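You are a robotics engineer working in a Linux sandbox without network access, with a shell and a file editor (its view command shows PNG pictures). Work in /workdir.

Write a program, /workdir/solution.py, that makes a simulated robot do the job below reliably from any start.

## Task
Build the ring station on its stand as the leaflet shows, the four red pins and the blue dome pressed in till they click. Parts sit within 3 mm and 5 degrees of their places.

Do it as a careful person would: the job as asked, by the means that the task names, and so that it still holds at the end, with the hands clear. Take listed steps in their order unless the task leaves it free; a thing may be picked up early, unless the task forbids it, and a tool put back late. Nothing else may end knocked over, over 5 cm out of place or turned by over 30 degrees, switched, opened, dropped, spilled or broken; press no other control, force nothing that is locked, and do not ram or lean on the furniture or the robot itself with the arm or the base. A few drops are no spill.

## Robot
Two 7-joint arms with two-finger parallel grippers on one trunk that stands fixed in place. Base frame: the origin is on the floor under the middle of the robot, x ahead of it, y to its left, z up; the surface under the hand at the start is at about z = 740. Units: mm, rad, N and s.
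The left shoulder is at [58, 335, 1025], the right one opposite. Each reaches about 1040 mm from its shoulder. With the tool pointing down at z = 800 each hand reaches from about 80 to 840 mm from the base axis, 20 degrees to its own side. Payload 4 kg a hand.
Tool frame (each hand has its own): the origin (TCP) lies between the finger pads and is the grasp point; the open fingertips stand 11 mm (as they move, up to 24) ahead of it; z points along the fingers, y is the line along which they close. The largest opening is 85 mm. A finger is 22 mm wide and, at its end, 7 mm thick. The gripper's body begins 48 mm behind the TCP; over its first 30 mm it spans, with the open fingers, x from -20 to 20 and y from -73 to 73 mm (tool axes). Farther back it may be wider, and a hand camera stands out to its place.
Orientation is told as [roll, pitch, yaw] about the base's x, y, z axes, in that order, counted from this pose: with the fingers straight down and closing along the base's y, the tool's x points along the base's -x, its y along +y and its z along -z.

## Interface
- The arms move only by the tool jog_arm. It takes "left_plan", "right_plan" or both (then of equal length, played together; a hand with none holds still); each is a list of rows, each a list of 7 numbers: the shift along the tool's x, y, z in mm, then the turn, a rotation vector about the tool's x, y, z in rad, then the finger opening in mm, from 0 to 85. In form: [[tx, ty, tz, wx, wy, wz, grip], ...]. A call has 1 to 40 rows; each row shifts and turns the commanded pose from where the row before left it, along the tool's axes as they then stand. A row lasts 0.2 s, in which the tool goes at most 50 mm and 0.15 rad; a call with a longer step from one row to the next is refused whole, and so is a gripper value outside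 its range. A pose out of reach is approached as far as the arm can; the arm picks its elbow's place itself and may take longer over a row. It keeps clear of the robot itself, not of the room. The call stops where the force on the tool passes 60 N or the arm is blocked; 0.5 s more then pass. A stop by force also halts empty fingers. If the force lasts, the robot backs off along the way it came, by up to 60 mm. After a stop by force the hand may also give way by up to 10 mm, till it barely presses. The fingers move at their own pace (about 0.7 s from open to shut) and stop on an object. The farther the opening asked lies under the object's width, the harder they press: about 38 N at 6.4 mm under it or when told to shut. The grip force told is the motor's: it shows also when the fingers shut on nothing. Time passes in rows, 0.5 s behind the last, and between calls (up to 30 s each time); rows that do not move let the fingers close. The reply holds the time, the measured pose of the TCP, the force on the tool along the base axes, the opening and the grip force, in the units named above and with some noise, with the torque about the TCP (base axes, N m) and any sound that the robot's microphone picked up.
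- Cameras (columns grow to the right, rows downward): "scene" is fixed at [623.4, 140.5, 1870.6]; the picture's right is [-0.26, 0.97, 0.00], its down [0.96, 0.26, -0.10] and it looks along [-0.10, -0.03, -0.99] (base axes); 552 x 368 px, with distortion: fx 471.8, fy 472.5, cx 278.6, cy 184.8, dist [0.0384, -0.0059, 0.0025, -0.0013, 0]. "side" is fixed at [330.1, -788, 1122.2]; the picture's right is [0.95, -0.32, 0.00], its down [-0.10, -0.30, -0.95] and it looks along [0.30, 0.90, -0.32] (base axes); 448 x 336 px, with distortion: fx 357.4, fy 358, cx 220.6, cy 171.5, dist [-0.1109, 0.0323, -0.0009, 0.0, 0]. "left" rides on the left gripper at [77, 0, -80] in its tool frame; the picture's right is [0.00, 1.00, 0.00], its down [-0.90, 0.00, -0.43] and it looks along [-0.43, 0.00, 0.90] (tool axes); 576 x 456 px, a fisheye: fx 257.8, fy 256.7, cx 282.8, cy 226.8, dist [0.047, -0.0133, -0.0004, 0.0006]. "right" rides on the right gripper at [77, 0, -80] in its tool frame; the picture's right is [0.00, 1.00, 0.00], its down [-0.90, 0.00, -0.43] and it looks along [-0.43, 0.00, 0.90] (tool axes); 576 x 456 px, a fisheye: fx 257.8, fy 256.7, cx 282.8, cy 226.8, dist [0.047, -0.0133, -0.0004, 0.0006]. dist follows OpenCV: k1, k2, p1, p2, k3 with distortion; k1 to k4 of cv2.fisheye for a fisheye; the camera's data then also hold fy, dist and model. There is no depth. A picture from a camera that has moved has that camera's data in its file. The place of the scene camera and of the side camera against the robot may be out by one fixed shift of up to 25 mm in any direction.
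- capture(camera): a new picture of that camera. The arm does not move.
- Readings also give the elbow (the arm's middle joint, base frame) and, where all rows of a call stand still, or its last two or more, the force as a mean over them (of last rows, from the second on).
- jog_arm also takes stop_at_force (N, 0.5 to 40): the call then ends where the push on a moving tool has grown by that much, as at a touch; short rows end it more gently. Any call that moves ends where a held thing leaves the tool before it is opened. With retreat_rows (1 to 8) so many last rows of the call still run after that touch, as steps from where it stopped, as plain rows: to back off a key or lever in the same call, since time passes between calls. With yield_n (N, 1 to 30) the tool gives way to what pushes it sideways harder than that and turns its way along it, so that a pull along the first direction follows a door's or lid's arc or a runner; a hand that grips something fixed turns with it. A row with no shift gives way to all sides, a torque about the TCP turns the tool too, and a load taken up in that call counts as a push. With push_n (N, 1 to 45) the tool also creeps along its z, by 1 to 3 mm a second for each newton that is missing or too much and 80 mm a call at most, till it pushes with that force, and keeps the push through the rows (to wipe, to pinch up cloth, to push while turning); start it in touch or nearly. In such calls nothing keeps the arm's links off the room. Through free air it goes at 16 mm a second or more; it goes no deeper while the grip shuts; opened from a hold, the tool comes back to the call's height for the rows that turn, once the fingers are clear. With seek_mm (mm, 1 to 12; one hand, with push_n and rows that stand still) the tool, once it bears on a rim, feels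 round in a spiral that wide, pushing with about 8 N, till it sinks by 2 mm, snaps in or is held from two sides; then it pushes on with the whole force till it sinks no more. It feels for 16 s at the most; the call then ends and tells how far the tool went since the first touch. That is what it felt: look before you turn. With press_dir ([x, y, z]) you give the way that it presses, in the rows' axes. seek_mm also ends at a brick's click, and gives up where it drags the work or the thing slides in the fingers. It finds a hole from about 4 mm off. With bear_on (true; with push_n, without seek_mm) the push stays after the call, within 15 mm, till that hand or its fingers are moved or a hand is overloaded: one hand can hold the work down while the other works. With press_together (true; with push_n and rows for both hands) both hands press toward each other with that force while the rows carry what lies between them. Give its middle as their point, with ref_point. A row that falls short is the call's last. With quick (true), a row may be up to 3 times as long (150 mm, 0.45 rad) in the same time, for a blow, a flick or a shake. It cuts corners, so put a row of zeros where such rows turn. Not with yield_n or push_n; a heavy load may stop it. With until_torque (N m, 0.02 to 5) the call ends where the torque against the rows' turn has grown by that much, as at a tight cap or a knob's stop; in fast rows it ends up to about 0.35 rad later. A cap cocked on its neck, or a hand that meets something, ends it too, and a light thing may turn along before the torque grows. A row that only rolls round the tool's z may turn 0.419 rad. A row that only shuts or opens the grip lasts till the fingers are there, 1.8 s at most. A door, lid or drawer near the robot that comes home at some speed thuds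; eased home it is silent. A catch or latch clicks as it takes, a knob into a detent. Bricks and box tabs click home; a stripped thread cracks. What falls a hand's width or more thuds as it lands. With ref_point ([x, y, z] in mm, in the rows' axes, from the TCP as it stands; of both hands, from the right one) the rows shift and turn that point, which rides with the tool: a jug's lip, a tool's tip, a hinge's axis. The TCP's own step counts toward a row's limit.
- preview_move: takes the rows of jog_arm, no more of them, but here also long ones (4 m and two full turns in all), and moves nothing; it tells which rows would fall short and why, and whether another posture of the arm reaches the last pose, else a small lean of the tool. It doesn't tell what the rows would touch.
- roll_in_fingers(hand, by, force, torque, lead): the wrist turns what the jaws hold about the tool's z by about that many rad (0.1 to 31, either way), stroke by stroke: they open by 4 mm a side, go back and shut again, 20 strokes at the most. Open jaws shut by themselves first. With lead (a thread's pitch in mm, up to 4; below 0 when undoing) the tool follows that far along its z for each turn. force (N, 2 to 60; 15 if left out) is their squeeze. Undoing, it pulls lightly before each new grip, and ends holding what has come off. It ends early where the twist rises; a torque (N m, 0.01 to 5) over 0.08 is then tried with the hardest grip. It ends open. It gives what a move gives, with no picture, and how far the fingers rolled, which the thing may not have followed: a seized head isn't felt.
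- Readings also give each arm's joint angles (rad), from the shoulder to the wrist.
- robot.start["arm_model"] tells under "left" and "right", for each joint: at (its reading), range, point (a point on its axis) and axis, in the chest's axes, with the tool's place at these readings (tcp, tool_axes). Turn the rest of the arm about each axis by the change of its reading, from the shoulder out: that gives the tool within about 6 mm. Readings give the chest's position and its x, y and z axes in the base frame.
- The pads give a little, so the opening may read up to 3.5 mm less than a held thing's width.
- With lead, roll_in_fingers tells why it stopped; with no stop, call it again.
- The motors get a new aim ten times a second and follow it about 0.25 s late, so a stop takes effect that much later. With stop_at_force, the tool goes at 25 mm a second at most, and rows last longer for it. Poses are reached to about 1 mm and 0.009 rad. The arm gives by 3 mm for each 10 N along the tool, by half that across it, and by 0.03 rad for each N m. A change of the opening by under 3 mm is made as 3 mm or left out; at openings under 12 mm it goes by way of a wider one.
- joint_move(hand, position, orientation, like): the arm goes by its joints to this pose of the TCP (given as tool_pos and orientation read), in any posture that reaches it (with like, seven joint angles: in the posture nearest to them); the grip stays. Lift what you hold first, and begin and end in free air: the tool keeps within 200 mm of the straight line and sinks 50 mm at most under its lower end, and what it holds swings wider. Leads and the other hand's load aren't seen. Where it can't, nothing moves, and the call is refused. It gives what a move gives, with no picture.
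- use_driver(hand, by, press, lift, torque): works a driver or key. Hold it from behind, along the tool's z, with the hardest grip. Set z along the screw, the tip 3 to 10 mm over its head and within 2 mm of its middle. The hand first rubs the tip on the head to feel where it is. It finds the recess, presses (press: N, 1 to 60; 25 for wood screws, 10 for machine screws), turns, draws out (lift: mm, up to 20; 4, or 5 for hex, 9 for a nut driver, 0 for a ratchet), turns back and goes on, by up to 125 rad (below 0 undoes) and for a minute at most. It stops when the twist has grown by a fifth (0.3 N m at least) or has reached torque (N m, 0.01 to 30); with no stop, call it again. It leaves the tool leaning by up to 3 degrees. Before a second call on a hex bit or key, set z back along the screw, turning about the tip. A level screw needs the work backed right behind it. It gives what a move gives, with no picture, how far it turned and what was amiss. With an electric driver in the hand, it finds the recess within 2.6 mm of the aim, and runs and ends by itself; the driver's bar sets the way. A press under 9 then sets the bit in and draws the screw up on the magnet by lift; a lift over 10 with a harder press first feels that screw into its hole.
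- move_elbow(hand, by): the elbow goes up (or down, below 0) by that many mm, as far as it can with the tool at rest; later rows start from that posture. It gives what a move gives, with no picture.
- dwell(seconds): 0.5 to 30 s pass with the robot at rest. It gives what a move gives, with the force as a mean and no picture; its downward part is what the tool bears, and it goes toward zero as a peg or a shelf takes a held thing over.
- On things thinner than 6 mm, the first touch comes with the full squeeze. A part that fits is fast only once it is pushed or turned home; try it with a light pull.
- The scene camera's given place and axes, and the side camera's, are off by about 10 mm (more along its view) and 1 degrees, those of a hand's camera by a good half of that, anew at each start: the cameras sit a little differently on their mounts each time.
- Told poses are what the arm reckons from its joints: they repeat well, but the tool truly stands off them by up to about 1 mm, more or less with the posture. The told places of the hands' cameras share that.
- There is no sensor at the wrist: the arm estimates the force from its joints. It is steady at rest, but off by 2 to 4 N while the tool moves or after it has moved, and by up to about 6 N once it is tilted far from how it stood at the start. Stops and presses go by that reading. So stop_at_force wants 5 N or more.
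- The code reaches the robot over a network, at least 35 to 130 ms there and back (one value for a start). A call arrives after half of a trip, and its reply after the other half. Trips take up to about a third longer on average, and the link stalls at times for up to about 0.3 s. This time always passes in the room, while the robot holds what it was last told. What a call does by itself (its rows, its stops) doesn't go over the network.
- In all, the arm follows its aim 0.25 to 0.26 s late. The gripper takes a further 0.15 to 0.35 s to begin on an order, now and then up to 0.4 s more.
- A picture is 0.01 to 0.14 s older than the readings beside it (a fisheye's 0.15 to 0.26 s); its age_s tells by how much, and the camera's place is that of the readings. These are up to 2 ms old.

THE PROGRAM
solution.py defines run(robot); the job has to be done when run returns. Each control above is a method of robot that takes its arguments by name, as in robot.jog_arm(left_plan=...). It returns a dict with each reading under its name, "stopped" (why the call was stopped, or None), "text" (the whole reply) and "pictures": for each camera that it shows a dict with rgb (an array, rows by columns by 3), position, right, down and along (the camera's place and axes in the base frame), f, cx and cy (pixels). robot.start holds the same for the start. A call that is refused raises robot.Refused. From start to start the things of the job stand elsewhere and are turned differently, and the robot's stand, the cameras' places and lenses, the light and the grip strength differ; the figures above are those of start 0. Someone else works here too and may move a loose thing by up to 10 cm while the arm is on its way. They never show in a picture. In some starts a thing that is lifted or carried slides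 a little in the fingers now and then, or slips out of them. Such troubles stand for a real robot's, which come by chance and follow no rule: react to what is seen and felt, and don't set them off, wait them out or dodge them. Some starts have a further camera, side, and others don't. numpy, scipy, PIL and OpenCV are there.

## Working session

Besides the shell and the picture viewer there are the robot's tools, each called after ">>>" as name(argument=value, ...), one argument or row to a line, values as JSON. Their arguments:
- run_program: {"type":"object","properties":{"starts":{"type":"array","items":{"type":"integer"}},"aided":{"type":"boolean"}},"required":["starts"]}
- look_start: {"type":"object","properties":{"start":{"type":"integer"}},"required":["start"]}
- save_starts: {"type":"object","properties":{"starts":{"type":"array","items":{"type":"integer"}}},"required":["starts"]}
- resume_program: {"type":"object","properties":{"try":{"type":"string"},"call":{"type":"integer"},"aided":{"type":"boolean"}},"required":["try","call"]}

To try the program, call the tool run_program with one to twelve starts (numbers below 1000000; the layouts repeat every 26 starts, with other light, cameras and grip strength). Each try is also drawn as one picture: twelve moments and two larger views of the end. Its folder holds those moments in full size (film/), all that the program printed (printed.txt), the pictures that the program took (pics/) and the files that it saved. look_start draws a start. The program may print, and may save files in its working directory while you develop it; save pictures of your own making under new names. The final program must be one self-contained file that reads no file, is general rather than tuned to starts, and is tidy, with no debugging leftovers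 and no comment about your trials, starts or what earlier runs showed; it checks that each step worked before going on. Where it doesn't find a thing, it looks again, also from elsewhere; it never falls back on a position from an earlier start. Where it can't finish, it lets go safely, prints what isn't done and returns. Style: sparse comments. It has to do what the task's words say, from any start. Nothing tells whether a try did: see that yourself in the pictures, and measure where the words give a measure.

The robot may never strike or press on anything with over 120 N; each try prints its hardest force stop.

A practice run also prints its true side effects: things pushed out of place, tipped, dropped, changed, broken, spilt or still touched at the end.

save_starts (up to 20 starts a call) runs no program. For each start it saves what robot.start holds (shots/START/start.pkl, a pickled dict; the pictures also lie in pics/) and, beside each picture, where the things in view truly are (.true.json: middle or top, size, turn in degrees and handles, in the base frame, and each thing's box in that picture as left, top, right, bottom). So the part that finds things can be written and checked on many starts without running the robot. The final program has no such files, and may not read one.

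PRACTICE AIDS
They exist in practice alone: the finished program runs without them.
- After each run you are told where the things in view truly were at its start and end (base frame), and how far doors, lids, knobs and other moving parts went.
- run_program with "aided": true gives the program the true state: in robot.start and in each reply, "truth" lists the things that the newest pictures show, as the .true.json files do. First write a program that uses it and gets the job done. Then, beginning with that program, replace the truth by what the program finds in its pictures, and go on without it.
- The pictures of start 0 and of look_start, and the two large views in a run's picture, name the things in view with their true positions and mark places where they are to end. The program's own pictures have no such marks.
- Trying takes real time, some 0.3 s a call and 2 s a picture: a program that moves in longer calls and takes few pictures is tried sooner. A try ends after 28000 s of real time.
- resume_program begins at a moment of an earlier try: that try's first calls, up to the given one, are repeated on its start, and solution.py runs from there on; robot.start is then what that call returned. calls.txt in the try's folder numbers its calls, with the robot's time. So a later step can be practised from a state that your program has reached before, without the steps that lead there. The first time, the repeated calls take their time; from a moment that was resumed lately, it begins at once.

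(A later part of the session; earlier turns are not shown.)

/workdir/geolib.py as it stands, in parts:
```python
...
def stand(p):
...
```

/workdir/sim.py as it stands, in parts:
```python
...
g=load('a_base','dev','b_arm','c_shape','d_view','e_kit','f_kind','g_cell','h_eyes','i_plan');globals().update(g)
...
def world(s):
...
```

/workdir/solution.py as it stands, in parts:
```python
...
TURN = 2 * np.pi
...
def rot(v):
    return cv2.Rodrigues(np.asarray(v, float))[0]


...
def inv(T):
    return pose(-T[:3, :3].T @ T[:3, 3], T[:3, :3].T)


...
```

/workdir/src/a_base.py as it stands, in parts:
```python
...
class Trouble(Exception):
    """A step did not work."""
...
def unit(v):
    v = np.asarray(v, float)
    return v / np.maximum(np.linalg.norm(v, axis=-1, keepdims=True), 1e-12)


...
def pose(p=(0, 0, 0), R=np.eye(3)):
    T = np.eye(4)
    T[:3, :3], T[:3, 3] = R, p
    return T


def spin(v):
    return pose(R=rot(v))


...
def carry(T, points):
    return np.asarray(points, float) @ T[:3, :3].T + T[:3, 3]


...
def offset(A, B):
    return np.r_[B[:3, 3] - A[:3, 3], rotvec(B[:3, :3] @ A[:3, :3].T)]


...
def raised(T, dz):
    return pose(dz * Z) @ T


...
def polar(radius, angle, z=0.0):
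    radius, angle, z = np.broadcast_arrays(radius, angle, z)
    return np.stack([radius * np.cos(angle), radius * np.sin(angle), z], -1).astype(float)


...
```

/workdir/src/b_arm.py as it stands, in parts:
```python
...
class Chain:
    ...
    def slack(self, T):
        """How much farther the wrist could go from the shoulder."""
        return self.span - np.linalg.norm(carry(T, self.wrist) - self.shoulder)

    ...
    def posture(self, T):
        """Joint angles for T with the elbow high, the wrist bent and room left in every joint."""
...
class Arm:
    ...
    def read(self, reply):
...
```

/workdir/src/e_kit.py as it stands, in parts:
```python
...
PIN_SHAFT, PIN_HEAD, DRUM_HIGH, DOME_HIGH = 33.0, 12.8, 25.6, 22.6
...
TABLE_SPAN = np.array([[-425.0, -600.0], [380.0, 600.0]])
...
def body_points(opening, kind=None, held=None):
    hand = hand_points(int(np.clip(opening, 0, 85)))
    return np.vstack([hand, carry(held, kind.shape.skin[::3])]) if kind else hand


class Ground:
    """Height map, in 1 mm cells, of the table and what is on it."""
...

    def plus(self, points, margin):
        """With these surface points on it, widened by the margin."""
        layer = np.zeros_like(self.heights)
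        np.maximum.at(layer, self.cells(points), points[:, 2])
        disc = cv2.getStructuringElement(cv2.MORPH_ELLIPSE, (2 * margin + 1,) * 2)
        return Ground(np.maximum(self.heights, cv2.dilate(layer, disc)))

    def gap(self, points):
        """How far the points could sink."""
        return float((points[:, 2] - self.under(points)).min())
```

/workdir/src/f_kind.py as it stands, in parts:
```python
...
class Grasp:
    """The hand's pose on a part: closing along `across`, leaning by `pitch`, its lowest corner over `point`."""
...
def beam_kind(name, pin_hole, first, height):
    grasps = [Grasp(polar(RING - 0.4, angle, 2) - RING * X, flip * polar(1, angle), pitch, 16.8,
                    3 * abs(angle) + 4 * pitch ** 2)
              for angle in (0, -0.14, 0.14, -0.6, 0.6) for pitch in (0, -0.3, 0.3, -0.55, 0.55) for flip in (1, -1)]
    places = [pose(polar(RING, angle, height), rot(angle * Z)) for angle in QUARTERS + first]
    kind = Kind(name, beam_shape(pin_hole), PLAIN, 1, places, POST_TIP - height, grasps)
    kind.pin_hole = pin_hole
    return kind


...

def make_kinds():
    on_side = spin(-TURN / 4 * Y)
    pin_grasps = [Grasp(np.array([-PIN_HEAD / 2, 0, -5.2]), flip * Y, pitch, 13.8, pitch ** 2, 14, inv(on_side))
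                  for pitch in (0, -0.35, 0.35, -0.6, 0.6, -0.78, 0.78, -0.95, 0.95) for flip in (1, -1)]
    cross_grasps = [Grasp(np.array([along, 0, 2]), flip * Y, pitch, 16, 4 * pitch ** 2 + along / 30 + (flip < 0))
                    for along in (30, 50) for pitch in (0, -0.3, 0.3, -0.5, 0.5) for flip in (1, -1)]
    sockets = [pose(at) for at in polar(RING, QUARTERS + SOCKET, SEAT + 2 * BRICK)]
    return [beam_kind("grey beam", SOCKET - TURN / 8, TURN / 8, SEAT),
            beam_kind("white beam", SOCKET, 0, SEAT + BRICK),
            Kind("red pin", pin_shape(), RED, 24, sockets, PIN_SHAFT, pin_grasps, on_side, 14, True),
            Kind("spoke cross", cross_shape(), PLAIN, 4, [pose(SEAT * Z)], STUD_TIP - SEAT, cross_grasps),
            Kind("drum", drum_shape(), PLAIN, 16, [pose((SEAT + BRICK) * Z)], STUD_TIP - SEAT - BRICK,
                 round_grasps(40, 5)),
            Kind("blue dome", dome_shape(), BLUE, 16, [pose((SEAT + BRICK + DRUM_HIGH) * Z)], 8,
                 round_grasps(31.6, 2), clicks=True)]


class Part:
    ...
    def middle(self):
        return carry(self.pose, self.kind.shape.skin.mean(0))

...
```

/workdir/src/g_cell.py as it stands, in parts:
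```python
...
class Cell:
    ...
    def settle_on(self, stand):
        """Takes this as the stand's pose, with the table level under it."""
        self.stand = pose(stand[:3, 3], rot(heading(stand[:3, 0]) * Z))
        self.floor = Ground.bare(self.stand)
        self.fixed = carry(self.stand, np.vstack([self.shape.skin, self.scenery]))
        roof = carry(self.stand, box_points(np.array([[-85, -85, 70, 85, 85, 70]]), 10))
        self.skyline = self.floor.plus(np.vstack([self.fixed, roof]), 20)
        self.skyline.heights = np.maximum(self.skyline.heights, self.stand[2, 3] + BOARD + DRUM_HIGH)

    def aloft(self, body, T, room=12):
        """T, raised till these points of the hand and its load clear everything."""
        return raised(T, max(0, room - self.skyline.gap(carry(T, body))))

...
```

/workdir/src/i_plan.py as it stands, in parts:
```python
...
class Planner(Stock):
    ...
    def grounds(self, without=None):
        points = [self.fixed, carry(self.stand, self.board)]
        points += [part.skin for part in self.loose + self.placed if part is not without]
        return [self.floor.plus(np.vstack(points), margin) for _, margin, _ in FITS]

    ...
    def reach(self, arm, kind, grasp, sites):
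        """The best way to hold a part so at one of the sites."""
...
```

```bash
cd /workdir && cat src/i_plan.py sim.py dset.py tr.py devlib.py
```

```text
# ---------------------------------------------------------------- planning

Reach = collections.namedtuple("Reach", "cost arm grasp site turn tool opening")
Site = collections.namedtuple("Site", "pose grounds part")
STANDOFF = 55.0
# Extra opening, room round obstacles, and the cost of making do with these.
FITS = ((12, 5, 0.0), (8, 2, 1.0), (5, 1, 3.0))


class Planner(Stock):
    """Chooses hand and grasp, and a place to set a part down where no grasp serves both ends."""

    def grounds(self, without=None):
        points = [self.fixed, carry(self.stand, self.board)]
        points += [part.skin for part in self.loose + self.placed if part is not without]
        return [self.floor.plus(np.vstack(points), margin) for _, margin, _ in FITS]

    def reach_at(self, arm, kind, grasp, site, turn):
        """How well the hand can hold a part at that site; None if it can't."""
        T, best = site.pose @ turn @ grasp.pose, None
        for (play, _, cost), ground in zip(FITS, site.grounds):
            hand = np.vstack([body_points(grasp.width + play), body_points(grasp.width)[::5]])
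            lift = max(0.0, 1.2 - ground.gap(carry(T, hand)))
            cost += 0.8 * lift
            if lift > (kind.leeway if site.part else 0.6) or best and best.cost < cost:
                continue
            tool = raised(T, lift)
            if not site.part or all(ground.gap(carry(tool, hand - back * Z)) > 1 for back in (6, 14, 25, 40, STANDOFF)):
                best = Reach(cost, arm, grasp, site, turn, tool, grasp.width + play)
            if best and best.cost < 1:
                break
        if not best:
            return None
        above = self.aloft(body_points(best.opening, kind, inv(grasp.pose)), best.tool)
        others = [above] + ([best.tool @ pose(-STANDOFF * Z)] if site.part else [])
        postures = [arm.chain.posture(P) for P in [best.tool] + others]
        if any(q is None for q in postures):
            return None
        q = postures[0]
        strain = max(0, 25 - arm.chain.slack(above)) / 15 + 0.1 * abs(q[6]) + 2 * max(0, 0.55 - q[5])
        return best._replace(cost=best.cost + strain + 6 * T[2, 1] ** 2)

    def reach(self, arm, kind, grasp, sites):
        """The best way to hold a part so at one of the sites."""
        found = []
        for site, turn in itertools.product(sites, kind.turns):
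            T = site.pose @ turn @ grasp.pose
            if T[2, 2] < -0.52 and abs(T[2, 1]) < 0.55 and arm.chain.slack(T) > 6:
                found.append(self.reach_at(arm, kind, grasp, site, turn))
        return min(filter(None, found), key=lambda reach: reach.cost, default=None)

    def vacant(self, kind):
        """The places of this kind that are still empty, as the part stands there when it is let go."""
        grounds = self.grounds()
        places = [self.stand @ place for place in kind.places]
        return [Site(raised(place, kind.proud), grounds, None) for place in places
                if not any(part.kind is kind and np.linalg.norm(offset(part.pose, place)[:2]) < 20
                           for part in self.placed)]

    def spare_sites(self, kind, without=None):
        """Flat, free spots within easy reach, each with the part turned in all ways."""
        grounds, spots = self.grounds(without), []
        disc = np.vstack([polar(r, np.arange(40) * TURN / 40) for r in np.arange(0, kind.reach + 28, 7)])
        for x, y in itertools.product(range(340, 620, 30), range(-330, 331, 30)):
            under = grounds[0].under(disc + [x, y, 0])
            if np.ptp(under) < 0.5 and (disc[:, 0] + x).min() > self.stand[0, 3] + TABLE_SPAN[0, 0] + 30:
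                spots.append(np.array([x, y, under[0]]))
        chosen = []
        for spot in sorted(spots, key=lambda spot: np.linalg.norm((spot[:2] - [460, 0]) * [2, 1])):
            if all(np.linalg.norm(spot - other) > 110 for other in chosen):
                chosen.append(spot)
        return [[Site(pose(spot, rot(yaw * Z)) @ kind.lying, grounds, None) for yaw in kind.yaws[::3]]
                for spot in chosen[:4]]

    def handover(self, kind, taken, ends, spots):
        """Where to set down a part, held as in `taken`, so that it can go on to one of the ends."""
        for sites in spots:
            downs = list(filter(None, (self.reach(taken.arm, kind, taken.grasp, [site]) for site in sites)))
            for end in ends[:6]:
                ups = [(self.reach(end.arm, kind, end.grasp, [down.site._replace(part=True)]), down) for down in downs]
                costs = [(up.cost + down.cost + end.cost + end.grasp.cost, down) for up, down in ups if up]
                if costs:
                    return min(costs, key=lambda pair: pair[0])
        return None

    def reaches(self, kind, sites):
        found = [self.reach(arm, kind, grasp, sites) for arm in self.arms for grasp in kind.grasps]
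        return sorted(filter(None, found), key=lambda reach: reach.cost + reach.grasp.cost)

    def plan(self, kind):
        """A pick, and where that part is to go: its place, or a spot to take it anew."""
        sites = [Site(part.pose, self.grounds(part), part) for part in self.loose if part.kind is kind]
        picks, ends = self.reaches(kind, sites), self.reaches(kind, self.vacant(kind))
        plans = [(pick.cost + pick.grasp.cost + end.cost, pick, end) for pick in picks for end in ends
                 if pick.arm is end.arm and pick.grasp is end.grasp]
        if not plans or min(cost for cost, _, _ in plans) > 6:
            for pick in picks[:8]:
                way = self.handover(kind, pick, ends, self.spare_sites(kind, pick.site.part))
                if way:
                    plans.append((4 + pick.cost + pick.grasp.cost + way[0], pick, way[1]))
                    break
        if not plans:
            raise Trouble(f"found no way to take the {kind.name}")
        cost, pick, end = min(plans, key=lambda plan: plan[0])
        log('plan', kind.name, pick.arm.side, 'cost', cost, 'g', pick.grasp.cost, 'from', pick.tool[:3, 3], pick.tool[:3, 2], pick.opening, 'to', end.tool[:3, 3], end.tool[:3, 2])  # DEV
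        return pick, end


from devlib import *
from tr import *
g=load('a_base','dev','b_arm','c_shape','d_view','e_kit','f_kind','g_cell','h_eyes','i_plan');globals().update(g)
from scipy.optimize import minimize
np.set_printoptions(suppress=True,precision=2,linewidth=170)
class R: pass
NAMES=['grey curved beam','white curved beam','red pin','spoke cross','striped drum','blue dome']
def world(s):
    r=R();r.start=start(s);c=Planner(r);T=truth(s)
    st=[t for t in T if t['name']=='ring stand'];st=st[0]['centre'][:2] if st else np.array([t for t in T if t['name']=='project board'][0]['centre'][:2])-[5,0]
    c.settle_on(pose([*st,761.7]))
    if s==21:T.append(dict(name='red pin',centre=[758,-385,756],yaw=175,tilt=90))
    if s==7:T.append(dict(name='red pin',centre=[757,-235,756],yaw=188,tilt=90))
    for k,n in zip(c.kinds,NAMES):
        sk=k.shape.skin;mid=(sk.min(0)+sk.max(0))/2
        for t in T:
            if t['name']!=n:continue
            best=None;tilt=np.radians(abs(t['tilt']-(90 if k.paint==RED else 0)))
            for az in (np.arange(24)*TURN/24 if tilt else [0]):
                Rm=rot(polar(tilt,az))@rot(np.radians(t['yaw']+90)*Z)@k.lying[:3,:3]
                P=pose(np.array(t['centre'],float)-Rm@mid,Rm);gap=c.floor.gap(carry(P,sk))
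                if best is None or gap>best[0]:best=(gap,P)
            c.loose.append(Part(k,raised(best[1],-best[0])))
    return c
if __name__=='__main__':
  g['log']=lambda *a:None
  for s in map(int,sys.argv[1:]):
    c=world(s);out=[];t0=time.time()
    for k in c.kinds:
        line=''
        for n in range(12):
            if not c.vacant(k):break
            try:pick,end=c.plan(k)
            except Trouble as e: line+=' FAIL'+str([p.middle.round() for p in c.loose if p.kind is k]);break
            p=pick.site.part;p.pose=end.site.pose@end.turn@inv(pick.turn);final=end.site.pose[2,3]>c.stand[2,3]+10
            if final:p.pose=raised(p.pose,-k.proud);c.loose.remove(p);c.placed.append(p)
            line+=' %s%s%.0f'%(pick.arm.side[0],'' if final else '*',pick.cost+pick.grasp.cost+end.cost)
        out.append(k.name.split()[-1][:3]+line)
    print(s,'%.0fs'%(time.time()-t0),' | '.join(out),flush=True)
from devlib import *
g=load('a_base','b_arm','c_shape','d_view','e_kit','f_kind','g_cell','h_eyes');globals().update(g)
np.set_printoptions(suppress=True,precision=2,linewidth=170)
def dataset(folder):
    d=pickle.load(open(f'/workdir/runs/{folder}/data.pkl','rb'))
    for x in d['data']:
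        v=View(x['pic'],d['mount'][x['side']]);v.tool=v.told@inv(CAMERA);v.side=x['side'];v.tag=x['tag']
        v.cover(carry(v.tool, box_points(finger_boxes(max(x['opening'],0)),1.5)),3)
        tr=x['truth'];v.truth=tr['things'] if isinstance(tr,dict) else tr
        x['view']=v
    d['views']=[x['view'] for x in d['data']]
    return d
ALL=['012_start%d'%k for k in (2,4,8,13,18,21,23)]+['009_start7','009_start24','009_start5']

from tr import start as start_of
class R: pass
def prepared(f):
    d=dataset(f);r=R();r.start=start_of(0);cell=Cell(r);cell.settle_on(d['stand']['right'])
    for side in('left','right'):
        P=carry(d['stand'][side],polar(45,np.arange(40)))
        bal=np.median(np.vstack([v.tints(P[v.sees(P)]) for v in d['views'] if v.side==side and v.tag=='calib']),0)
        for v in d['views']:
            if v.side==side: v.balance=bal;v.cover(cell.fixed,3)
    return d,cell
import json,glob,pickle,numpy as np
def truth(s):
    out=[]
    for f in sorted(glob.glob(f'shots/{s}/pics/*.true.json')):
        for t in json.load(open(f))['things']:
            if not any(o['name']==t['name'] and o['centre']==t['centre'] for o in out): out.append(t)
    return out
def start(s): return pickle.load(open(f'shots/{s}/start.pkl','rb'))
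if __name__=='__main__':
  for s in range(26):
    T=truth(s);d=start(s)
    print('==',s,d['left_tool_pos'],d['right_tool_pos'],d['left_orientation'],list(d['pictures']),len(T))
    for n in ['project board','grey curved beam','white curved beam','spoke cross','striped drum','red pin','blue dome']:
        print('  ',n[:7],' | '.join('%d,%d,%d y%d t%d'%(*t['centre'],t['yaw'],t['tilt']) for t in T if t['name']==n))
import pickle,glob,json,sys,os,time
def load(*names):
    g={}
    for n in names: exec(compile(open('/workdir/src/'+n+'.py').read(),n,'exec'),g)
    return g
def overlay(g,view,items,scale=3,crop=None,gam=0.7,all=False):
    np,cv2=g['np'],g['cv2']
    im=(255*(np.clip(view.rgb,0,255)/255)**gam).astype(np.uint8)[...,::-1]
    im=cv2.resize(im,None,fx=scale,fy=scale,interpolation=cv2.INTER_CUBIC)
    pts=[]
    for sh,T in items:
        e=view.edges(sh,T,3)
        if e is None: continue
        px=view.project(g['carry'](T,e[4]));hit=(e[2]*np.exp(-.5*(e[1]/.9)**2)).max(1);pts.append(px)
        for p,h in zip((px+.5)*scale-.5,hit):
            cv2.circle(im,(int(p[0]*16),int(p[1]*16)),14,(0,255,0) if h>.4 else (255,0,255),-1,cv2.LINE_AA,4)
    if crop and pts:
        p=np.vstack(pts);c=(p.min(0)+p.max(0))/2*scale;w,h=crop
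        x=int(np.clip(c[0]-w/2,0,im.shape[1]-w));y=int(np.clip(c[1]-h/2,0,im.shape[0]-h));im=im[y:y+h,x:x+w]
    return im
def tile(ims,cols,out):
    import numpy as np,cv2
    h=max(i.shape[0] for i in ims);w=max(i.shape[1] for i in ims);rows=(len(ims)+cols-1)//cols
    M=np.zeros((rows*h,cols*w,3),np.uint8)
    for k,i in enumerate(ims): M[k//cols*h:k//cols*h+i.shape[0],k%cols*w:k%cols*w+i.shape[1]]=i
    cv2.imwrite(out,M)
```

View /workdir/start0/pics/000_scene.png

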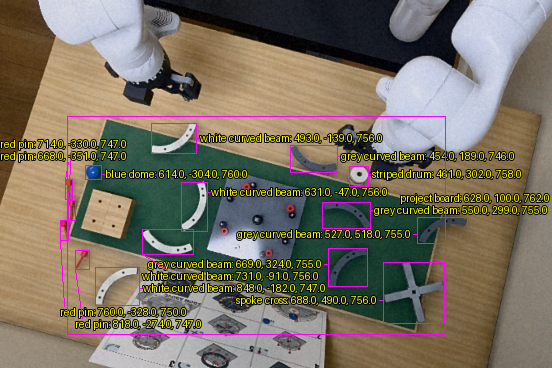

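```bash
cd /workdir && ls v | head -80; ls runs; python tr.py | grep -E "==|red pin" | cut -c1-200
```

```text
D3.pkl
a.png
b.png
c.png
col.png
d.png
m.png
m2.png
ov.png
s1.txt
stand.pkl
003_start0
004_start0
005_start0
006_start3
007_start3
008_start1
009_start1
009_start24
009_start5
009_start7
010_start7
011_start0
012_start13
012_start18
012_start2
012_start21
012_start23
012_start4
012_start8
== 0 [467.8, 276.5, 1088.2] [446.9, -107.7, 1061.2] [0.0, 0.0, 0.0] ['scene', 'right', 'left', 'side'] 16
   red pin 668,-351,747 y-74 t90 | 760,-328,750 y-59 t97 | 714,-330,747 y-73 t90 | 818,-274,747 y-102 t90
== 1 [508.7, 190.5, 1035.0] [423.0, -181.0, 1075.3] [-0.002, -0.001, 0.0] ['scene', 'right', 'left', 'side'] 16
   red pin 640,-366,756 y-53 t90 | 536,-354,756 y-17 t90 | 578,-386,756 y-17 t90 | 586,-464,753 y-57 t108
== 2 [486.9, 242.6, 997.2] [421.4, -184.9, 1094.0] [0.0, -0.002, 0.0] ['scene', 'right', 'left', 'side'] 16
   red pin 497,-78,756 y18 t90 | 495,-274,756 y71 t90 | 627,-358,756 y63 t90 | 677,-352,756 y114 t90
== 3 [488.9, 237.0, 1043.2] [498.0, -217.5, 1037.5] [0.0, 0.0, 0.0] ['scene', 'right', 'left', 'side'] 16
   red pin 744,-201,756 y-171 t90 | 702,-320,756 y78 t90 | 764,-423,756 y140 t90 | 562,-219,756 y-169 t90
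== 4 [492.7, 368.2, 994.5] [447.4, -106.2, 1098.2] [-0.002, -0.002, 0.0] ['scene', 'right', 'left', 'side'] 16
   red pin 674,-130,756 y92 t90 | 746,-356,747 y-176 t90 | 628,-142,756 y49 t90 | 504,-122,747 y-177 t90
== 5 [525.1, 140.3, 1023.1] [486.1, -244.6, 1048.3] [0.0, 0.0, 0.0] ['scene', 'right', 'left', 'side'] 16
   red pin 738,-423,751 y-148 t101 | 877,-262,747 y-21 t90 | 810,-410,756 y-126 t92 | 839,-355,747 y4 t90
== 6 [453.6, 298.7, 1053.3] [452.3, -84.5, 1026.3] [-0.003, 0.002, 0.0] ['scene', 'right', 'left', 'side'] 16
   red pin 670,-361,756 y41 t90 | 825,-411,747 y-35 t90 | 530,-187,756 y-156 t90 | 744,-376,756 y-104 t90
== 7 [536.8, 307.0, 1012.1] [534.3, -100.7, 1021.0] [-0.002, -0.001, 0.0] ['scene', 'right', 'left', 'side'] 16
   red pin 496,-164,756 y114 t90 | 624,-197,756 y-155 t90 | 757,-333,747 y-65 t90
== 8 [485.8, 243.3, 1029.7] [435.8, -147.3, 1047.1] [0.0, 0.002, 0.0] ['scene', 'right', 'left', 'side'] 16
   red pin 768,-75,756 y141 t90 | 504,-78,747 y-154 t90 | 671,-340,747 y-36 t90 | 837,-163,747 y-3 t90
== 9 [432.3, 158.5, 1064.7] [513.0, -177.9, 1027.5] [0.002, -0.002, -0.002] ['scene', 'right', 'left', 'side'] 16
   red pin 645,-413,756 y-120 t90 | 801,-442,747 y159 t90 | 660,-191,756 y-30 t90 | 658,-500,747 y-111 t90
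== 10 [469.8, 414.9, 1057.0] [485.3, -541.0, 1043.9] [0.0, 0.002, -0.002] ['scene', 'right', 'left', 'side'] 15
   red pin 468,-225,749 y31 t96 | 529,-140,756 y-129 t90 | 495,-129,756 y50 t90 | 743,-180,756 y89 t90
== 11 [490.7, 234.2, 1050.0] [514.7, -172.2, 1016.6] [-0.002, -0.002, 0.0] ['scene', 'right', 'left', 'side'] 16
   red pin 481,-307,752 y164 t104 | 594,-238,756 y169 t90 | 643,-349,756 y100 t90 | 748,-247,756 y-172 t90
== 12 [516.7, 354.5, 999.0] [445.5, -113.9, 1057.7] [0.0, 0.0, -0.002] ['scene', 'right', 'left', 'side'] 16
   red pin 412,-46,747 y-67 t90 | 553,-369,752 y-84 t103 | 753,-298,756 y178 t90 | 727,-399,747 y-97 t90
== 13 [512.4, 340.5, 1022.9] [446.1, -113.3, 1054.4] [0.002, -0.002, 0.0] ['scene', 'right', 'left', 'side'] 16
   red pin 497,-110,756 y-42 t90 | 486,-326,756 y-47 t90 | 519,-362,756 y-98 t90 | 676,-365,756 y98 t90
== 14 [508.2, 464.7, 993.3] [482.6, -546.6, 1048.8] [0.0, 0.0, -0.002] ['scene', 'right', 'left', 'side'] 15
   red pin 492,-218,747 y151 t90 | 662,-231,756 y108 t90 | 505,-168,747 y-112 t90 | 635,-365,747 y84 t90
== 15 [427.1, 169.8, 1083.1] [501.4, -209.8, 1002.5] [0.0, 0.0, 0.0] ['scene', 'right', 'left', 'side'] 16
   red pin 548,-143,756 y65 t90 | 522,-378,756 y124 t90 | 790,-375,747 y-20 t90 | 451,-267,747 y111 t90
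== 16 [517.0, 167.9, 997.7] [467.0, -278.2, 1060.6] [0.0, 0.0, 0.0] ['scene', 'right', 'left', 'side'] 16
   red pin 455,-176,747 y-160 t90 | 492,-336,756 y45 t90 | 451,-250,747 y-170 t90 | 756,-137,756 y8 t90
== 17 [497.9, 390.6, 1086.7] [463.7, -581.1, 1031.5] [0.0, 0.0, 0.0] ['scene', 'right', 'left', 'side'] 15
   red pin 798,-234,747 y-7 t90 | 530,-308,756 y-44 t90 | 477,-146,756 y-154 t90 | 437,-216,747 y-12 t90
== 18 [475.3, 263.3, 1070.4] [506.9, -196.5, 1041.7] [0.001, 0.002, 0.0] ['scene', 'right', 'left', 'side'] 16
   red pin 761,19,756 y116 t90 | 638,-299,756 y167 t90 | 485,-350,756 y-32 t90 | 611,-354,756 y97 t90
== 19 [427.3, 169.0, 1097.0] [494.8, -226.0, 1026.3] [0.0, 0.0, 0.0] ['scene', 'right', 'left', 'side'] 16
   red pin 492,-371,756 y35 t90 | 826,-311,747 y26 t90 | 830,-430,747 y-27 t90 | 779,-458,751 y20 t101
== 20 [456.9, 295.2, 1057.0] [478.1, -556.1, 1036.6] [0.0, -0.003, -0.002] ['scene', 'right', 'left', 'side'] 16
   red pin 855,-225,747 y-70 t90 | 829,-310,756 y63 t90 | 799,-122,756 y-138 t90 | 670,-210,756 y79 t90
== 21 [463.5, 283.3, 1097.4] [495.3, -222.2, 1038.9] [-0.002, -0.002, -0.002] ['scene', 'right', 'left', 'side'] 16
   red pin 512,-373,756 y172 t90 | 475,-236,751 y-150 t100 | 595,-321,756 y118 t90
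== 22 [551.4, 362.3, 989.6] [530.4, -117.1, 1002.0] [-0.002, 0.0, -0.002] ['scene', 'right', 'left', 'side'] 16
   red pin 520,-299,756 y156 t90 | 755,-295,756 y-170 t90 | 669,-332,747 y-81 t90 | 609,-226,756 y100 t90
== 23 [425.6, 174.1, 1098.8] [425.3, -174.4, 1092.3] [-0.002, -0.001, 0.0] ['scene', 'right', 'left', 'side'] 16
   red pin 669,-293,756 y-130 t90 | 764,-315,753 y-118 t106 | 749,-333,750 y-93 t97 | 815,26,756 y103 t90
== 24 [437.8, 140.1, 1082.0] [475.3, -263.9, 1083.1] [0.0, 0.0, 0.0] ['scene', 'right', 'left', 'side'] 16
   red pin 621,-197,756 y100 t90 | 715,-461,756 y-118 t90 | 637,-468,752 y-92 t103 | 757,-267,756 y93 t90
== 25 [543.8, 385.1, 1012.8] [517.1, -166.5, 1002.9] [0.0, 0.0, 0.0] ['scene', 'right', 'left', 'side'] 16
   red pin 525,-241,756 y-160 t90 | 739,-59,756 y-179 t90 | 751,-314,756 y-84 t90 | 742,-151,756 y-169 t90
```

```bash
cd /workdir && cat > why.py <<'EOF'
from sim import *
g['log']=lambda *a:None
def why(c,part):
    kind=part.kind;site=Site(part.pose,c.grounds(part),part);arm=c.arms[1]
    print('part',part.middle,'axis',part.pose[:3,2])
    for grasp in kind.grasps:
        res=[]
        for turn in kind.turns:
            T=site.pose@turn@grasp.pose
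            if not(T[2,2]<-0.52 and abs(T[2,1])<0.55):continue
            r=[]
            for (play,_,cost),ground in zip(FITS,site.grounds):
                hand=np.vstack([body_points(grasp.width+play),body_points(grasp.width)[::5]])
                r.append(max(0,1.2-ground.gap(carry(T,hand))))
            res.append((min(r),T[2,1],arm.chain.slack(T),arm.chain.posture(T) is not None,T[:3,2]))
        if res:
            b=min(res,key=lambda x:x[0]);print('   lift %.1f roll %.2f slack %.0f posture %s'%b[:4],b[4], c.reach(arm,kind,grasp,[site]) is not None)
def draw(c,name):
    h=c.grounds()[2].heights-c.stand[2,3]
    im=np.uint8(np.clip((h+25)*5,0,255))[250:950,150:1450][::-1,::-1]
    cv2.imwrite(name,im)
if __name__=='__main__':
    s=int(sys.argv[1]);c=world(s);print(c.stand[:3,3]);pin=c.kinds[2]
    c.loose=[p for p in c.loose if p.kind not in c.kinds[:2]]
    for p in c.loose:
        if p.kind is pin and any(np.linalg.norm(p.middle[:2]-eval(a))<15 for a in sys.argv[2:]):why(c,p)
    draw(c,'v/a.png')
EOF
python why.py 0 753,-332 707,-332; python why.py 2 684,-349
```

```text
[623.  100.  761.7]
part [ 753.47 -331.92  748.68] axis [-0.85 -0.51 -0.12]
   lift 4.5 roll 0.29 slack 26 posture True [-0.05  0.3  -0.95] False
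   lift 4.5 roll -0.29 slack 26 posture True [-0.05  0.3  -0.95] False
   lift 4.2 roll 0.29 slack 109 posture True [ 0.24  0.46 -0.85] False
   lift 2.7 roll -0.29 slack -61 posture False [-0.34  0.11 -0.93] False
   lift 2.7 roll 0.29 slack -61 posture False [-0.34  0.11 -0.93] False
   lift 4.2 roll -0.29 slack 109 posture True [ 0.24  0.46 -0.85] False
   lift 3.5 roll 0.29 slack 161 posture True [ 0.44  0.54 -0.72] False
   lift 6.9 roll -0.03 slack -83 posture False [-0.41 -0.22 -0.89] False
   lift 3.0 roll 0.29 slack -118 posture False [-0.52 -0.04 -0.85] False
   lift 3.5 roll -0.29 slack 162 posture True [ 0.44  0.54 -0.72] False
   lift 13.2 roll 0.03 slack 240 posture True [ 0.66  0.42 -0.62] False
   lift 27.2 roll 0.47 slack -89 posture False [-0.36 -0.61 -0.7 ] False
   lift 9.0 roll -0.23 slack -104 posture False [-0.45 -0.46 -0.77] False
   lift 3.3 roll -0.29 slack 192 posture True [ 0.56  0.58 -0.59] False
   lift 832.2 roll 0.47 slack -136 posture False [-0.5  -0.62 -0.6 ] False
   lift 52.7 roll -0.47 slack -136 posture False [-0.5  -0.62 -0.6 ] False
part [ 706.68 -332.24  746.97] axis [-0.96 -0.29  0.  ]
   lift 8.5 roll 0.00 slack 96 posture False [-0. -0. -1.] False
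   lift 8.5 roll 0.00 slack 96 posture True [-0. -0. -1.] False
   lift 4.0 roll 0.26 slack 168 posture True [ 0.26  0.33 -0.91] False
   lift 5.0 roll -0.26 slack -32 posture False [-0.4   0.13 -0.91] False
   lift 5.0 roll 0.26 slack -32 posture False [-0.4   0.13 -0.91] False
   lift 4.0 roll -0.26 slack 168 posture True [ 0.26  0.33 -0.91] False
   lift 4.0 roll 0.26 slack 235 posture True [ 0.48  0.37 -0.8 ] False
   lift 8.4 roll 0.00 slack -77 posture False [-0.54 -0.17 -0.83] False
   lift 4.5 roll 0.26 slack -97 posture False [-0.6   0.04 -0.8 ] False
   lift 4.0 roll -0.26 slack 236 posture True [ 0.48  0.37 -0.8 ] False
   lift 4.5 roll 0.26 slack 277 posture True [ 0.62  0.38 -0.69] False
   lift 77.7 roll 0.50 slack -107 posture False [-0.57 -0.55 -0.62] False
   lift 8.4 roll 0.00 slack -122 posture False [-0.67 -0.21 -0.71] False
   lift 4.5 roll -0.26 slack 277 posture True [ 0.62  0.38 -0.69] False
   lift 20.0 roll 0.00 slack 334 posture True [ 0.78  0.24 -0.58] False
   lift 878.3 roll 0.26 slack -152 posture False [-0.73 -0.38 -0.56] False
   lift 826.1 roll -0.26 slack -152 posture False [-0.73 -0.38 -0.56] False
   lift 5.0 roll -0.26 slack 307 posture True [ 0.73  0.38 -0.56] False
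[623.   50.  761.7]
part [ 683.99 -348.89  755.97] axis [0.91 0.41 0.  ]
   lift 29.2 roll -0.50 slack 16 posture True [-0.2   0.46 -0.87] False
   lift 29.5 roll 0.50 slack 16 posture True [-0.2   0.46 -0.87] False
   lift 28.1 roll -0.50 slack -70 posture False [-0.5   0.29 -0.81] False
   lift 26.3 roll 0.50 slack 106 posture True [ 0.12  0.57 -0.81] False
   lift 26.3 roll -0.50 slack 106 posture True [ 0.12  0.57 -0.81] False
   lift 29.1 roll 0.50 slack -70 posture False [-0.5   0.29 -0.81] False
   lift 31.6 roll -0.26 slack -93 posture False [-0.6  -0.03 -0.8 ] False
   lift 27.2 roll 0.50 slack 169 posture True [ 0.35  0.61 -0.71] False
   lift 27.2 roll -0.50 slack 170 posture True [ 0.35  0.61 -0.71] False
   lift 28.2 roll 0.50 slack -124 posture False [-0.68  0.15 -0.71] False
   lift 39.4 roll 0.26 slack -93 posture False [-0.57 -0.45 -0.69] False
   lift 27.6 roll 0.50 slack 211 posture True [ 0.5   0.61 -0.62] False
   lift 27.6 roll -0.50 slack 211 posture True [ 0.5   0.61 -0.62] False
   lift 35.1 roll 0.00 slack -111 posture False [-0.64 -0.29 -0.71] False
   lift 851.6 roll 0.26 slack -134 posture False [-0.68 -0.47 -0.56] False
   lift 31.7 roll 0.26 slack 283 posture True [ 0.68  0.47 -0.56] False
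   lift 31.8 roll -0.26 slack 283 posture True [ 0.68  0.47 -0.56] False
   lift 64.6 roll -0.26 slack -134 posture False [-0.68 -0.47 -0.56] False
```

View /workdir/v/a.png

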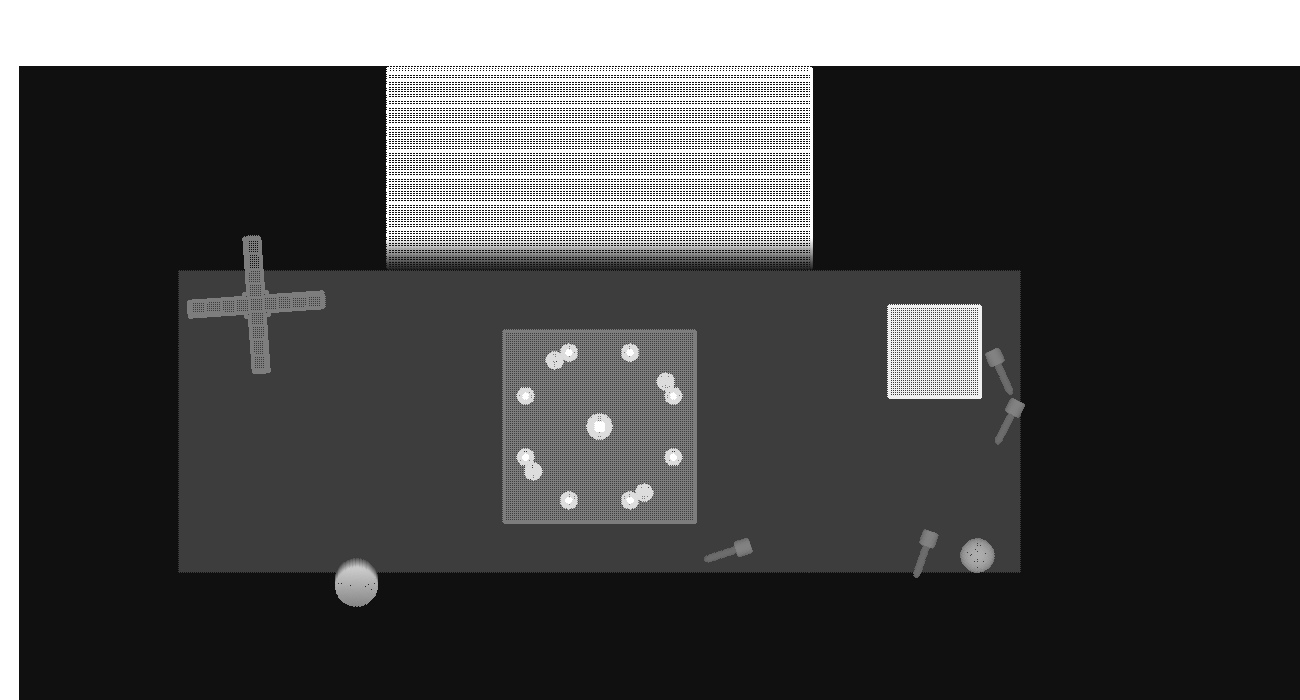

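```bash
cd /workdir && python - <<'EOF'
import re
def sub(f,a,b):
    s=open(f).read();assert s.count(a)==1,(f,a,s.count(a));open(f,'w').write(s.replace(a,b))
sub('src/e_kit.py','''    def plus(self, points, margin):
        """With these surface points on it, widened by the margin."""
        layer = np.zeros_like(self.heights)
        np.maximum.at(layer, self.cells(points), points[:, 2])
        disc = cv2.getStructuringElement(cv2.MORPH_ELLIPSE, (2 * margin + 1,) * 2)
        return Ground(np.maximum(self.heights, cv2.dilate(layer, disc)))
''','''    def plus(self, things, margin):
        """With these things (their surface points) on it, widened by the margin."""
        heights = self.heights.copy()
        disc = cv2.getStructuringElement(cv2.MORPH_ELLIPSE, (2 * margin + 1,) * 2)
        for points in things:
            cells = np.array(self.cells(points))
            low, high = np.maximum(cells.min(1) - margin, 0), cells.max(1) + margin + 1
            patch = heights[low[0]:high[0], low[1]:high[1]]
            layer = np.zeros_like(patch)
            np.maximum.at(layer, tuple(cells - low[:, None]), points[:, 2])
            np.maximum(patch, cv2.dilate(layer, disc), out=patch)
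        return Ground(heights)
''')
sub('src/g_cell.py','self.floor.plus(np.vstack([self.fixed, roof]), 20)','self.floor.plus([self.fixed, roof], 20)')
sub('src/f_kind.py','''    pin_grasps = [Grasp(np.array([-PIN_HEAD / 2, 0, -5.2]), flip * Y, pitch, 13.8, pitch ** 2, 14, inv(on_side))
                  for pitch in (0, -0.35, 0.35, -0.6, 0.6, -0.78, 0.78, -0.95, 0.95) for flip in (1, -1)]
''','')
sub('src/f_kind.py','''def make_kinds():
    on_side = spin(-TURN / 4 * Y)
''','''def pin_grasps(on_side):
    """By the head; or, only to move it to a better spot, by the shaft or end to end."""
    ways = [((-PIN_HEAD / 2, 0), Y, 13.8, 0, (0, -0.35, 0.35, -0.6, 0.6, -0.78, 0.78, -0.95, 0.95))]
    ways += [((along, 0), Y, 5, 1.5, (0,)) for along in (15, 30)]
    ways += [(((PIN_SHAFT - PIN_HEAD) / 2, aside), X, PIN_SHAFT + PIN_HEAD, 1.5 + abs(aside) / 7, pitches)
             for aside, pitches in ((0, (0, -0.3, 0.3, -0.5, 0.5)), (-6, (0,)), (6, (0,)))]
    return [Grasp(np.array([*point, -5.2]), flip * across, pitch, width, cost + pitch ** 2, 14, inv(on_side))
            for point, across, width, cost, pitches in ways for pitch in pitches for flip in (1, -1)]


def make_kinds():
    on_side = spin(-TURN / 4 * Y)
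''')
sub('src/f_kind.py','PIN_SHAFT, pin_grasps, on_side','PIN_SHAFT, pin_grasps(on_side), on_side')
sub('src/f_kind.py','for pitch in (0, -0.3, 0.3, -0.55, 0.55) for flip in (1, -1)]\n    places','for pitch in (0, -0.3, 0.3, -0.55, 0.55, -0.75, 0.75)\n              for flip in (1, -1)]\n    places')
EOF
cat > src/i_plan.py <<'EOF'
# ---------------------------------------------------------------- planning

Reach = collections.namedtuple("Reach", "cost arm grasp site turn tool opening")
Site = collections.namedtuple("Site", "pose grounds part")
STANDOFF = 55.0
# Extra opening, room round obstacles, and the cost of making do with these.
FITS = ((12, 5, 0.0), (8, 2, 1.0), (5, 1, 3.0))


def first(pair):
    return pair[0]


class Planner(Stock):
    """Chooses hand and grasp, and a spot to set a part down where no grasp serves both ends."""

    def grounds(self, without=None):
        things = [self.fixed, carry(self.stand, self.board)]
        things += [part.skin for part in self.loose + self.placed if part is not without]
        return [self.floor.plus(things, margin) for _, margin, _ in FITS]

    def reach_at(self, arm, kind, grasp, site, turn):
        """How well the hand can hold a part at that site; None if it can't."""
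        T, best = site.pose @ turn @ grasp.pose, None
        for (play, _, cost), ground in zip(FITS, site.grounds):
            hand = np.vstack([body_points(grasp.width + play), body_points(grasp.width)[::5]])
            lift = max(0.0, 1.2 - ground.gap(carry(T, hand)))
            cost += 0.8 * lift
            if lift > (kind.leeway if site.part else 0.6) or best and best.cost < cost:
                continue
            tool = raised(T, lift)
            if not site.part or all(ground.gap(carry(tool, hand - back * Z)) > 1 for back in (6, 14, 25, 40, STANDOFF)):
                best = Reach(cost, arm, grasp, site, turn, tool, grasp.width + play)
            if best and best.cost < 1:
                break
        if not best:
            return None
        above = self.aloft(body_points(best.opening, kind, inv(grasp.pose)), best.tool)
        q = arm.chain.posture(best.tool)
        others = [above] + ([best.tool @ pose(-STANDOFF * Z)] if site.part else [])
        if q is None or any(arm.chain.posture(P) is None for P in others):
            return None
        strain = max(0, 25 - arm.chain.slack(above)) / 15 + 0.1 * abs(q[6]) + 2 * max(0, 0.55 - q[5])
        return best._replace(cost=best.cost + strain + 6 * T[2, 1] ** 2)

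    def reach(self, arm, kind, grasp, sites):
        """A good way to hold a part so at one of the sites; None if there is none."""
        options, best = [], None
        for site, turn in itertools.product(sites, kind.turns):
            T = site.pose @ turn @ grasp.pose
            if T[2, 2] < -0.52 and abs(T[2, 1]) < 0.55 and arm.chain.slack(T) > 6:
                away = unit((T[:3, 3] - arm.chain.shoulder) * [1, 1, 0])
                options.append((6 * T[2, 1] ** 2 + 0.15 * (1 - T[:3, 0] @ away), site, turn))
        for least, site, turn in sorted(options, key=first):
            if best and best.cost < least + 0.3:
                break
            found = self.reach_at(arm, kind, grasp, site, turn)
            if found and (not best or found.cost < best.cost):
                best = found
        return best

    def vacant(self, kind):
        """The places of this kind that are still empty, as the part stands there when it is let go."""
        grounds = self.grounds()
        places = [self.stand @ place for place in kind.places]
        return [Site(raised(place, kind.proud), grounds, None) for place in places
                if not any(part.kind is kind and np.linalg.norm(offset(part.pose, place)[:2]) < 20
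                           for part in self.placed)]

    def spare_sites(self, kind, without=None):
        """Flat, free spots within easy reach, each with the part turned in all ways."""
        grounds, spots = self.grounds(without), []
        disc = np.vstack([polar(r, np.arange(40) * TURN / 40) for r in np.arange(0, kind.reach + 28, 7)])
        for x, y in itertools.product(range(340, 620, 30), range(-330, 331, 30)):
            under = grounds[0].under(disc + [x, y, 0])
            if np.ptp(under) < 0.5 and (disc[:, 0] + x).min() > self.stand[0, 3] + TABLE_SPAN[0, 0] + 30:
                spots.append(np.array([x, y, under[0]]))
        chosen = []
        for spot in sorted(spots, key=lambda spot: np.linalg.norm((spot[:2] - [460, 0]) * [2, 1])):
            if all(np.linalg.norm(spot - other) > 110 for other in chosen):
                chosen.append(spot)
        return [[Site(pose(spot, rot(yaw * Z)) @ kind.lying, grounds, None) for yaw in kind.yaws[::4]]
                for spot in chosen[:4]]

    def handover(self, kind, taken, ends, spots):
        """Where to set down a part, held as in `taken`, so that it can go on to one of the ends."""
        for sites in spots:
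            downs = list(filter(None, (self.reach(taken.arm, kind, taken.grasp, [site]) for site in sites)))
            for end in ends[:6]:
                ups = [(self.reach(end.arm, kind, end.grasp, [down.site._replace(part=True)]), down) for down in downs]
                costs = [(up.cost + down.cost + end.cost + end.grasp.cost, down) for up, down in ups if up]
                if costs:
                    return min(costs, key=first)
        return None

    def reaches(self, kind, sites, grasps):
        found = [self.reach(arm, kind, grasp, sites) for arm in self.arms for grasp in grasps]
        return sorted(filter(None, found), key=lambda reach: reach.cost + reach.grasp.cost)

    def plan(self, kind):
        """A pick, and where that part is to go: its place, or a spot to take it anew."""
        sites = [Site(part.pose, self.grounds(part), part) for part in self.loose if part.kind is kind]
        vacant, plans = self.vacant(kind), []
        for grasp, arm in itertools.product(sorted(kind.grasps, key=lambda grasp: grasp.cost), self.arms):
            if plans and min(plans, key=first)[0] < grasp.cost + 0.3:
                break
            pick = self.reach(arm, kind, grasp, sites)
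            end = pick and self.reach(arm, kind, grasp, vacant)
            if end:
                plans.append((grasp.cost + pick.cost + end.cost, pick, end))
        if not plans or min(plans, key=first)[0] > 6:
            ends = self.reaches(kind, vacant, kind.grasps)
            for pick in self.reaches(kind, sites, kind.grasps)[:8]:
                way = self.handover(kind, pick, ends, self.spare_sites(kind, pick.site.part))
                if way:
                    plans.append((3 + pick.cost + pick.grasp.cost + way[0], pick, way[1]))
                    break
        if not plans:
            raise Trouble(f"found no way to take the {kind.name}")
        cost, pick, end = min(plans, key=first)
        log('plan', kind.name, pick.arm.side, 'cost', cost, 'g', kind.grasps.index(pick.grasp), 'from', pick.tool[:3, 3], pick.tool[:3, 2], pick.opening, 'to', end.tool[:3, 3], end.tool[:3, 2])  # DEV
        return pick, end


EOF
sed -i "s/line+=' %s%s%.0f'%(pick.arm.side\[0\],'' if final else '\*',pick.cost+pick.grasp.cost+end.cost)/line+=' %s%s%.0f'%(pick.arm.side[0],'' if final else '*',pick.cost+pick.grasp.cost+end.cost)+('(%d)'%k.grasps.index(pick.grasp) if k.paint==RED else '')/" sim.py
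export OMP_NUM_THREADS=1 OPENBLAS_NUM_THREADS=1
(python sim.py 0 1 2 3 4 5 6 7 8 9 10 11 12 > v/s1.txt 2>&1 &  python sim.py 13 14 15 16 17 18 19 20 21 22 23 24 25 > v/s2.txt 2>&1; wait); cat v/s1.txt v/s2.txt
```

```text
0 8s bea l0 l0 l0 l3 | bea r0 l1 r1 r*3 l0 | pin r1(10) r*0(5) l1(6) r*3(31) r1(6) FAIL[array([ 707., -332.,  747.])] | cro l1 | dru l0 | dom r0
1 5s bea l0 r0 l1 r3 | bea l0 r0 r1 r5 | pin r1(6) r1(6) r1(9) r1(9) | cro l1 | dru l0 | dom r0
2 8s bea l0 l0 l0 l1 | bea l0 r0 r1 r*3 l1 | pin r1(6) r1(9) r*2(2) r1(6) r*2(20) r1(9) | cro l1 | dru r0 | dom r0
3 8s bea l0 l0 l1 r1 | bea r0 r0 r0 r1 | pin r2(9) r*0(0) r1(6) r*2(4) l1(6) r*2(31) l1(6) | cro l2 | dru r0 | dom r0
4 9s bea l0 l0 l3 l4 | bea l0 r0 r1 r3 | pin r1(9) l2(9) r*0(0) l1(9) r*0(0) l1(9) | cro l1 | dru l1 | dom l1
5 9s bea l0 l1 r2 l*1 l1 | bea r0 r0 r1 r*1 r2 | pin r2(9) r*4(33) l1(6) r*5(31) r1(6) FAIL[array([ 874., -269.,  747.])] | cro l1 | dru l0 | dom r0
6 5s bea l0 l0 l0 r1 | bea l0 r0 r1 r1 | pin r1(9) r1(9) r2(6) r2(6) | cro l1 | dru l0 | dom r0
7 8s bea l0 l0 l0 l1 | bea l0 l0 r0 l1 | pin r1(9) r4(10) r*0(0) l1(9) r*4(30) l1(6) | cro l1 | dru l1 | dom l0
8 7s bea l0 l0 l1 l3 | bea r0 r1 l2 r*2 l0 | pin r1(9) r1(9) r*0(4) l1(6) r*5(33) l1(6) | cro l1 | dru l0 | dom r0
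9 8s bea r0 r0 l0 l1 | bea r0 l0 r0 r1 | pin r1(9) r*1(1) l1(6) r*1(1) l1(6) r*3(30) l1(6) | cro l1 | dru l0 | dom r0
Traceback (most recent call last):
  File "/workdir/sim.py", line 28, in <module>
    c=world(s);out=[];t0=time.time()
  File "/workdir/sim.py", line 10, in world
    st=[t for t in T if t['name']=='ring stand'];st=st[0]['centre'][:2] if st else np.array([t for t in T if t['name']=='project board'][0]['centre'][:2])-[5,0]
                                                                                            ~~~~~~~~~~~~~~~~~~~~~~~~~~~~~~~~~~~~~~~~~~~~^^^
IndexError: list index out of range
13 7s bea l0 r0 l1 l3 | bea r0 r0 r1 l4 | pin l1(9) l1(13) l3(6) r*1(0) r1(6) | cro l1 | dru l0 | dom r0
Traceback (most recent call last):
  File "/workdir/sim.py", line 28, in <module>
    c=world(s);out=[];t0=time.time()
  File "/workdir/sim.py", line 10, in world
    st=[t for t in T if t['name']=='ring stand'];st=st[0]['centre'][:2] if st else np.array([t for t in T if t['name']=='project board'][0]['centre'][:2])-[5,0]
                                                                                            ~~~~~~~~~~~~~~~~~~~~~~~~~~~~~~~~~~~~~~~~~~~~^^^
IndexError: list index out of range
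```

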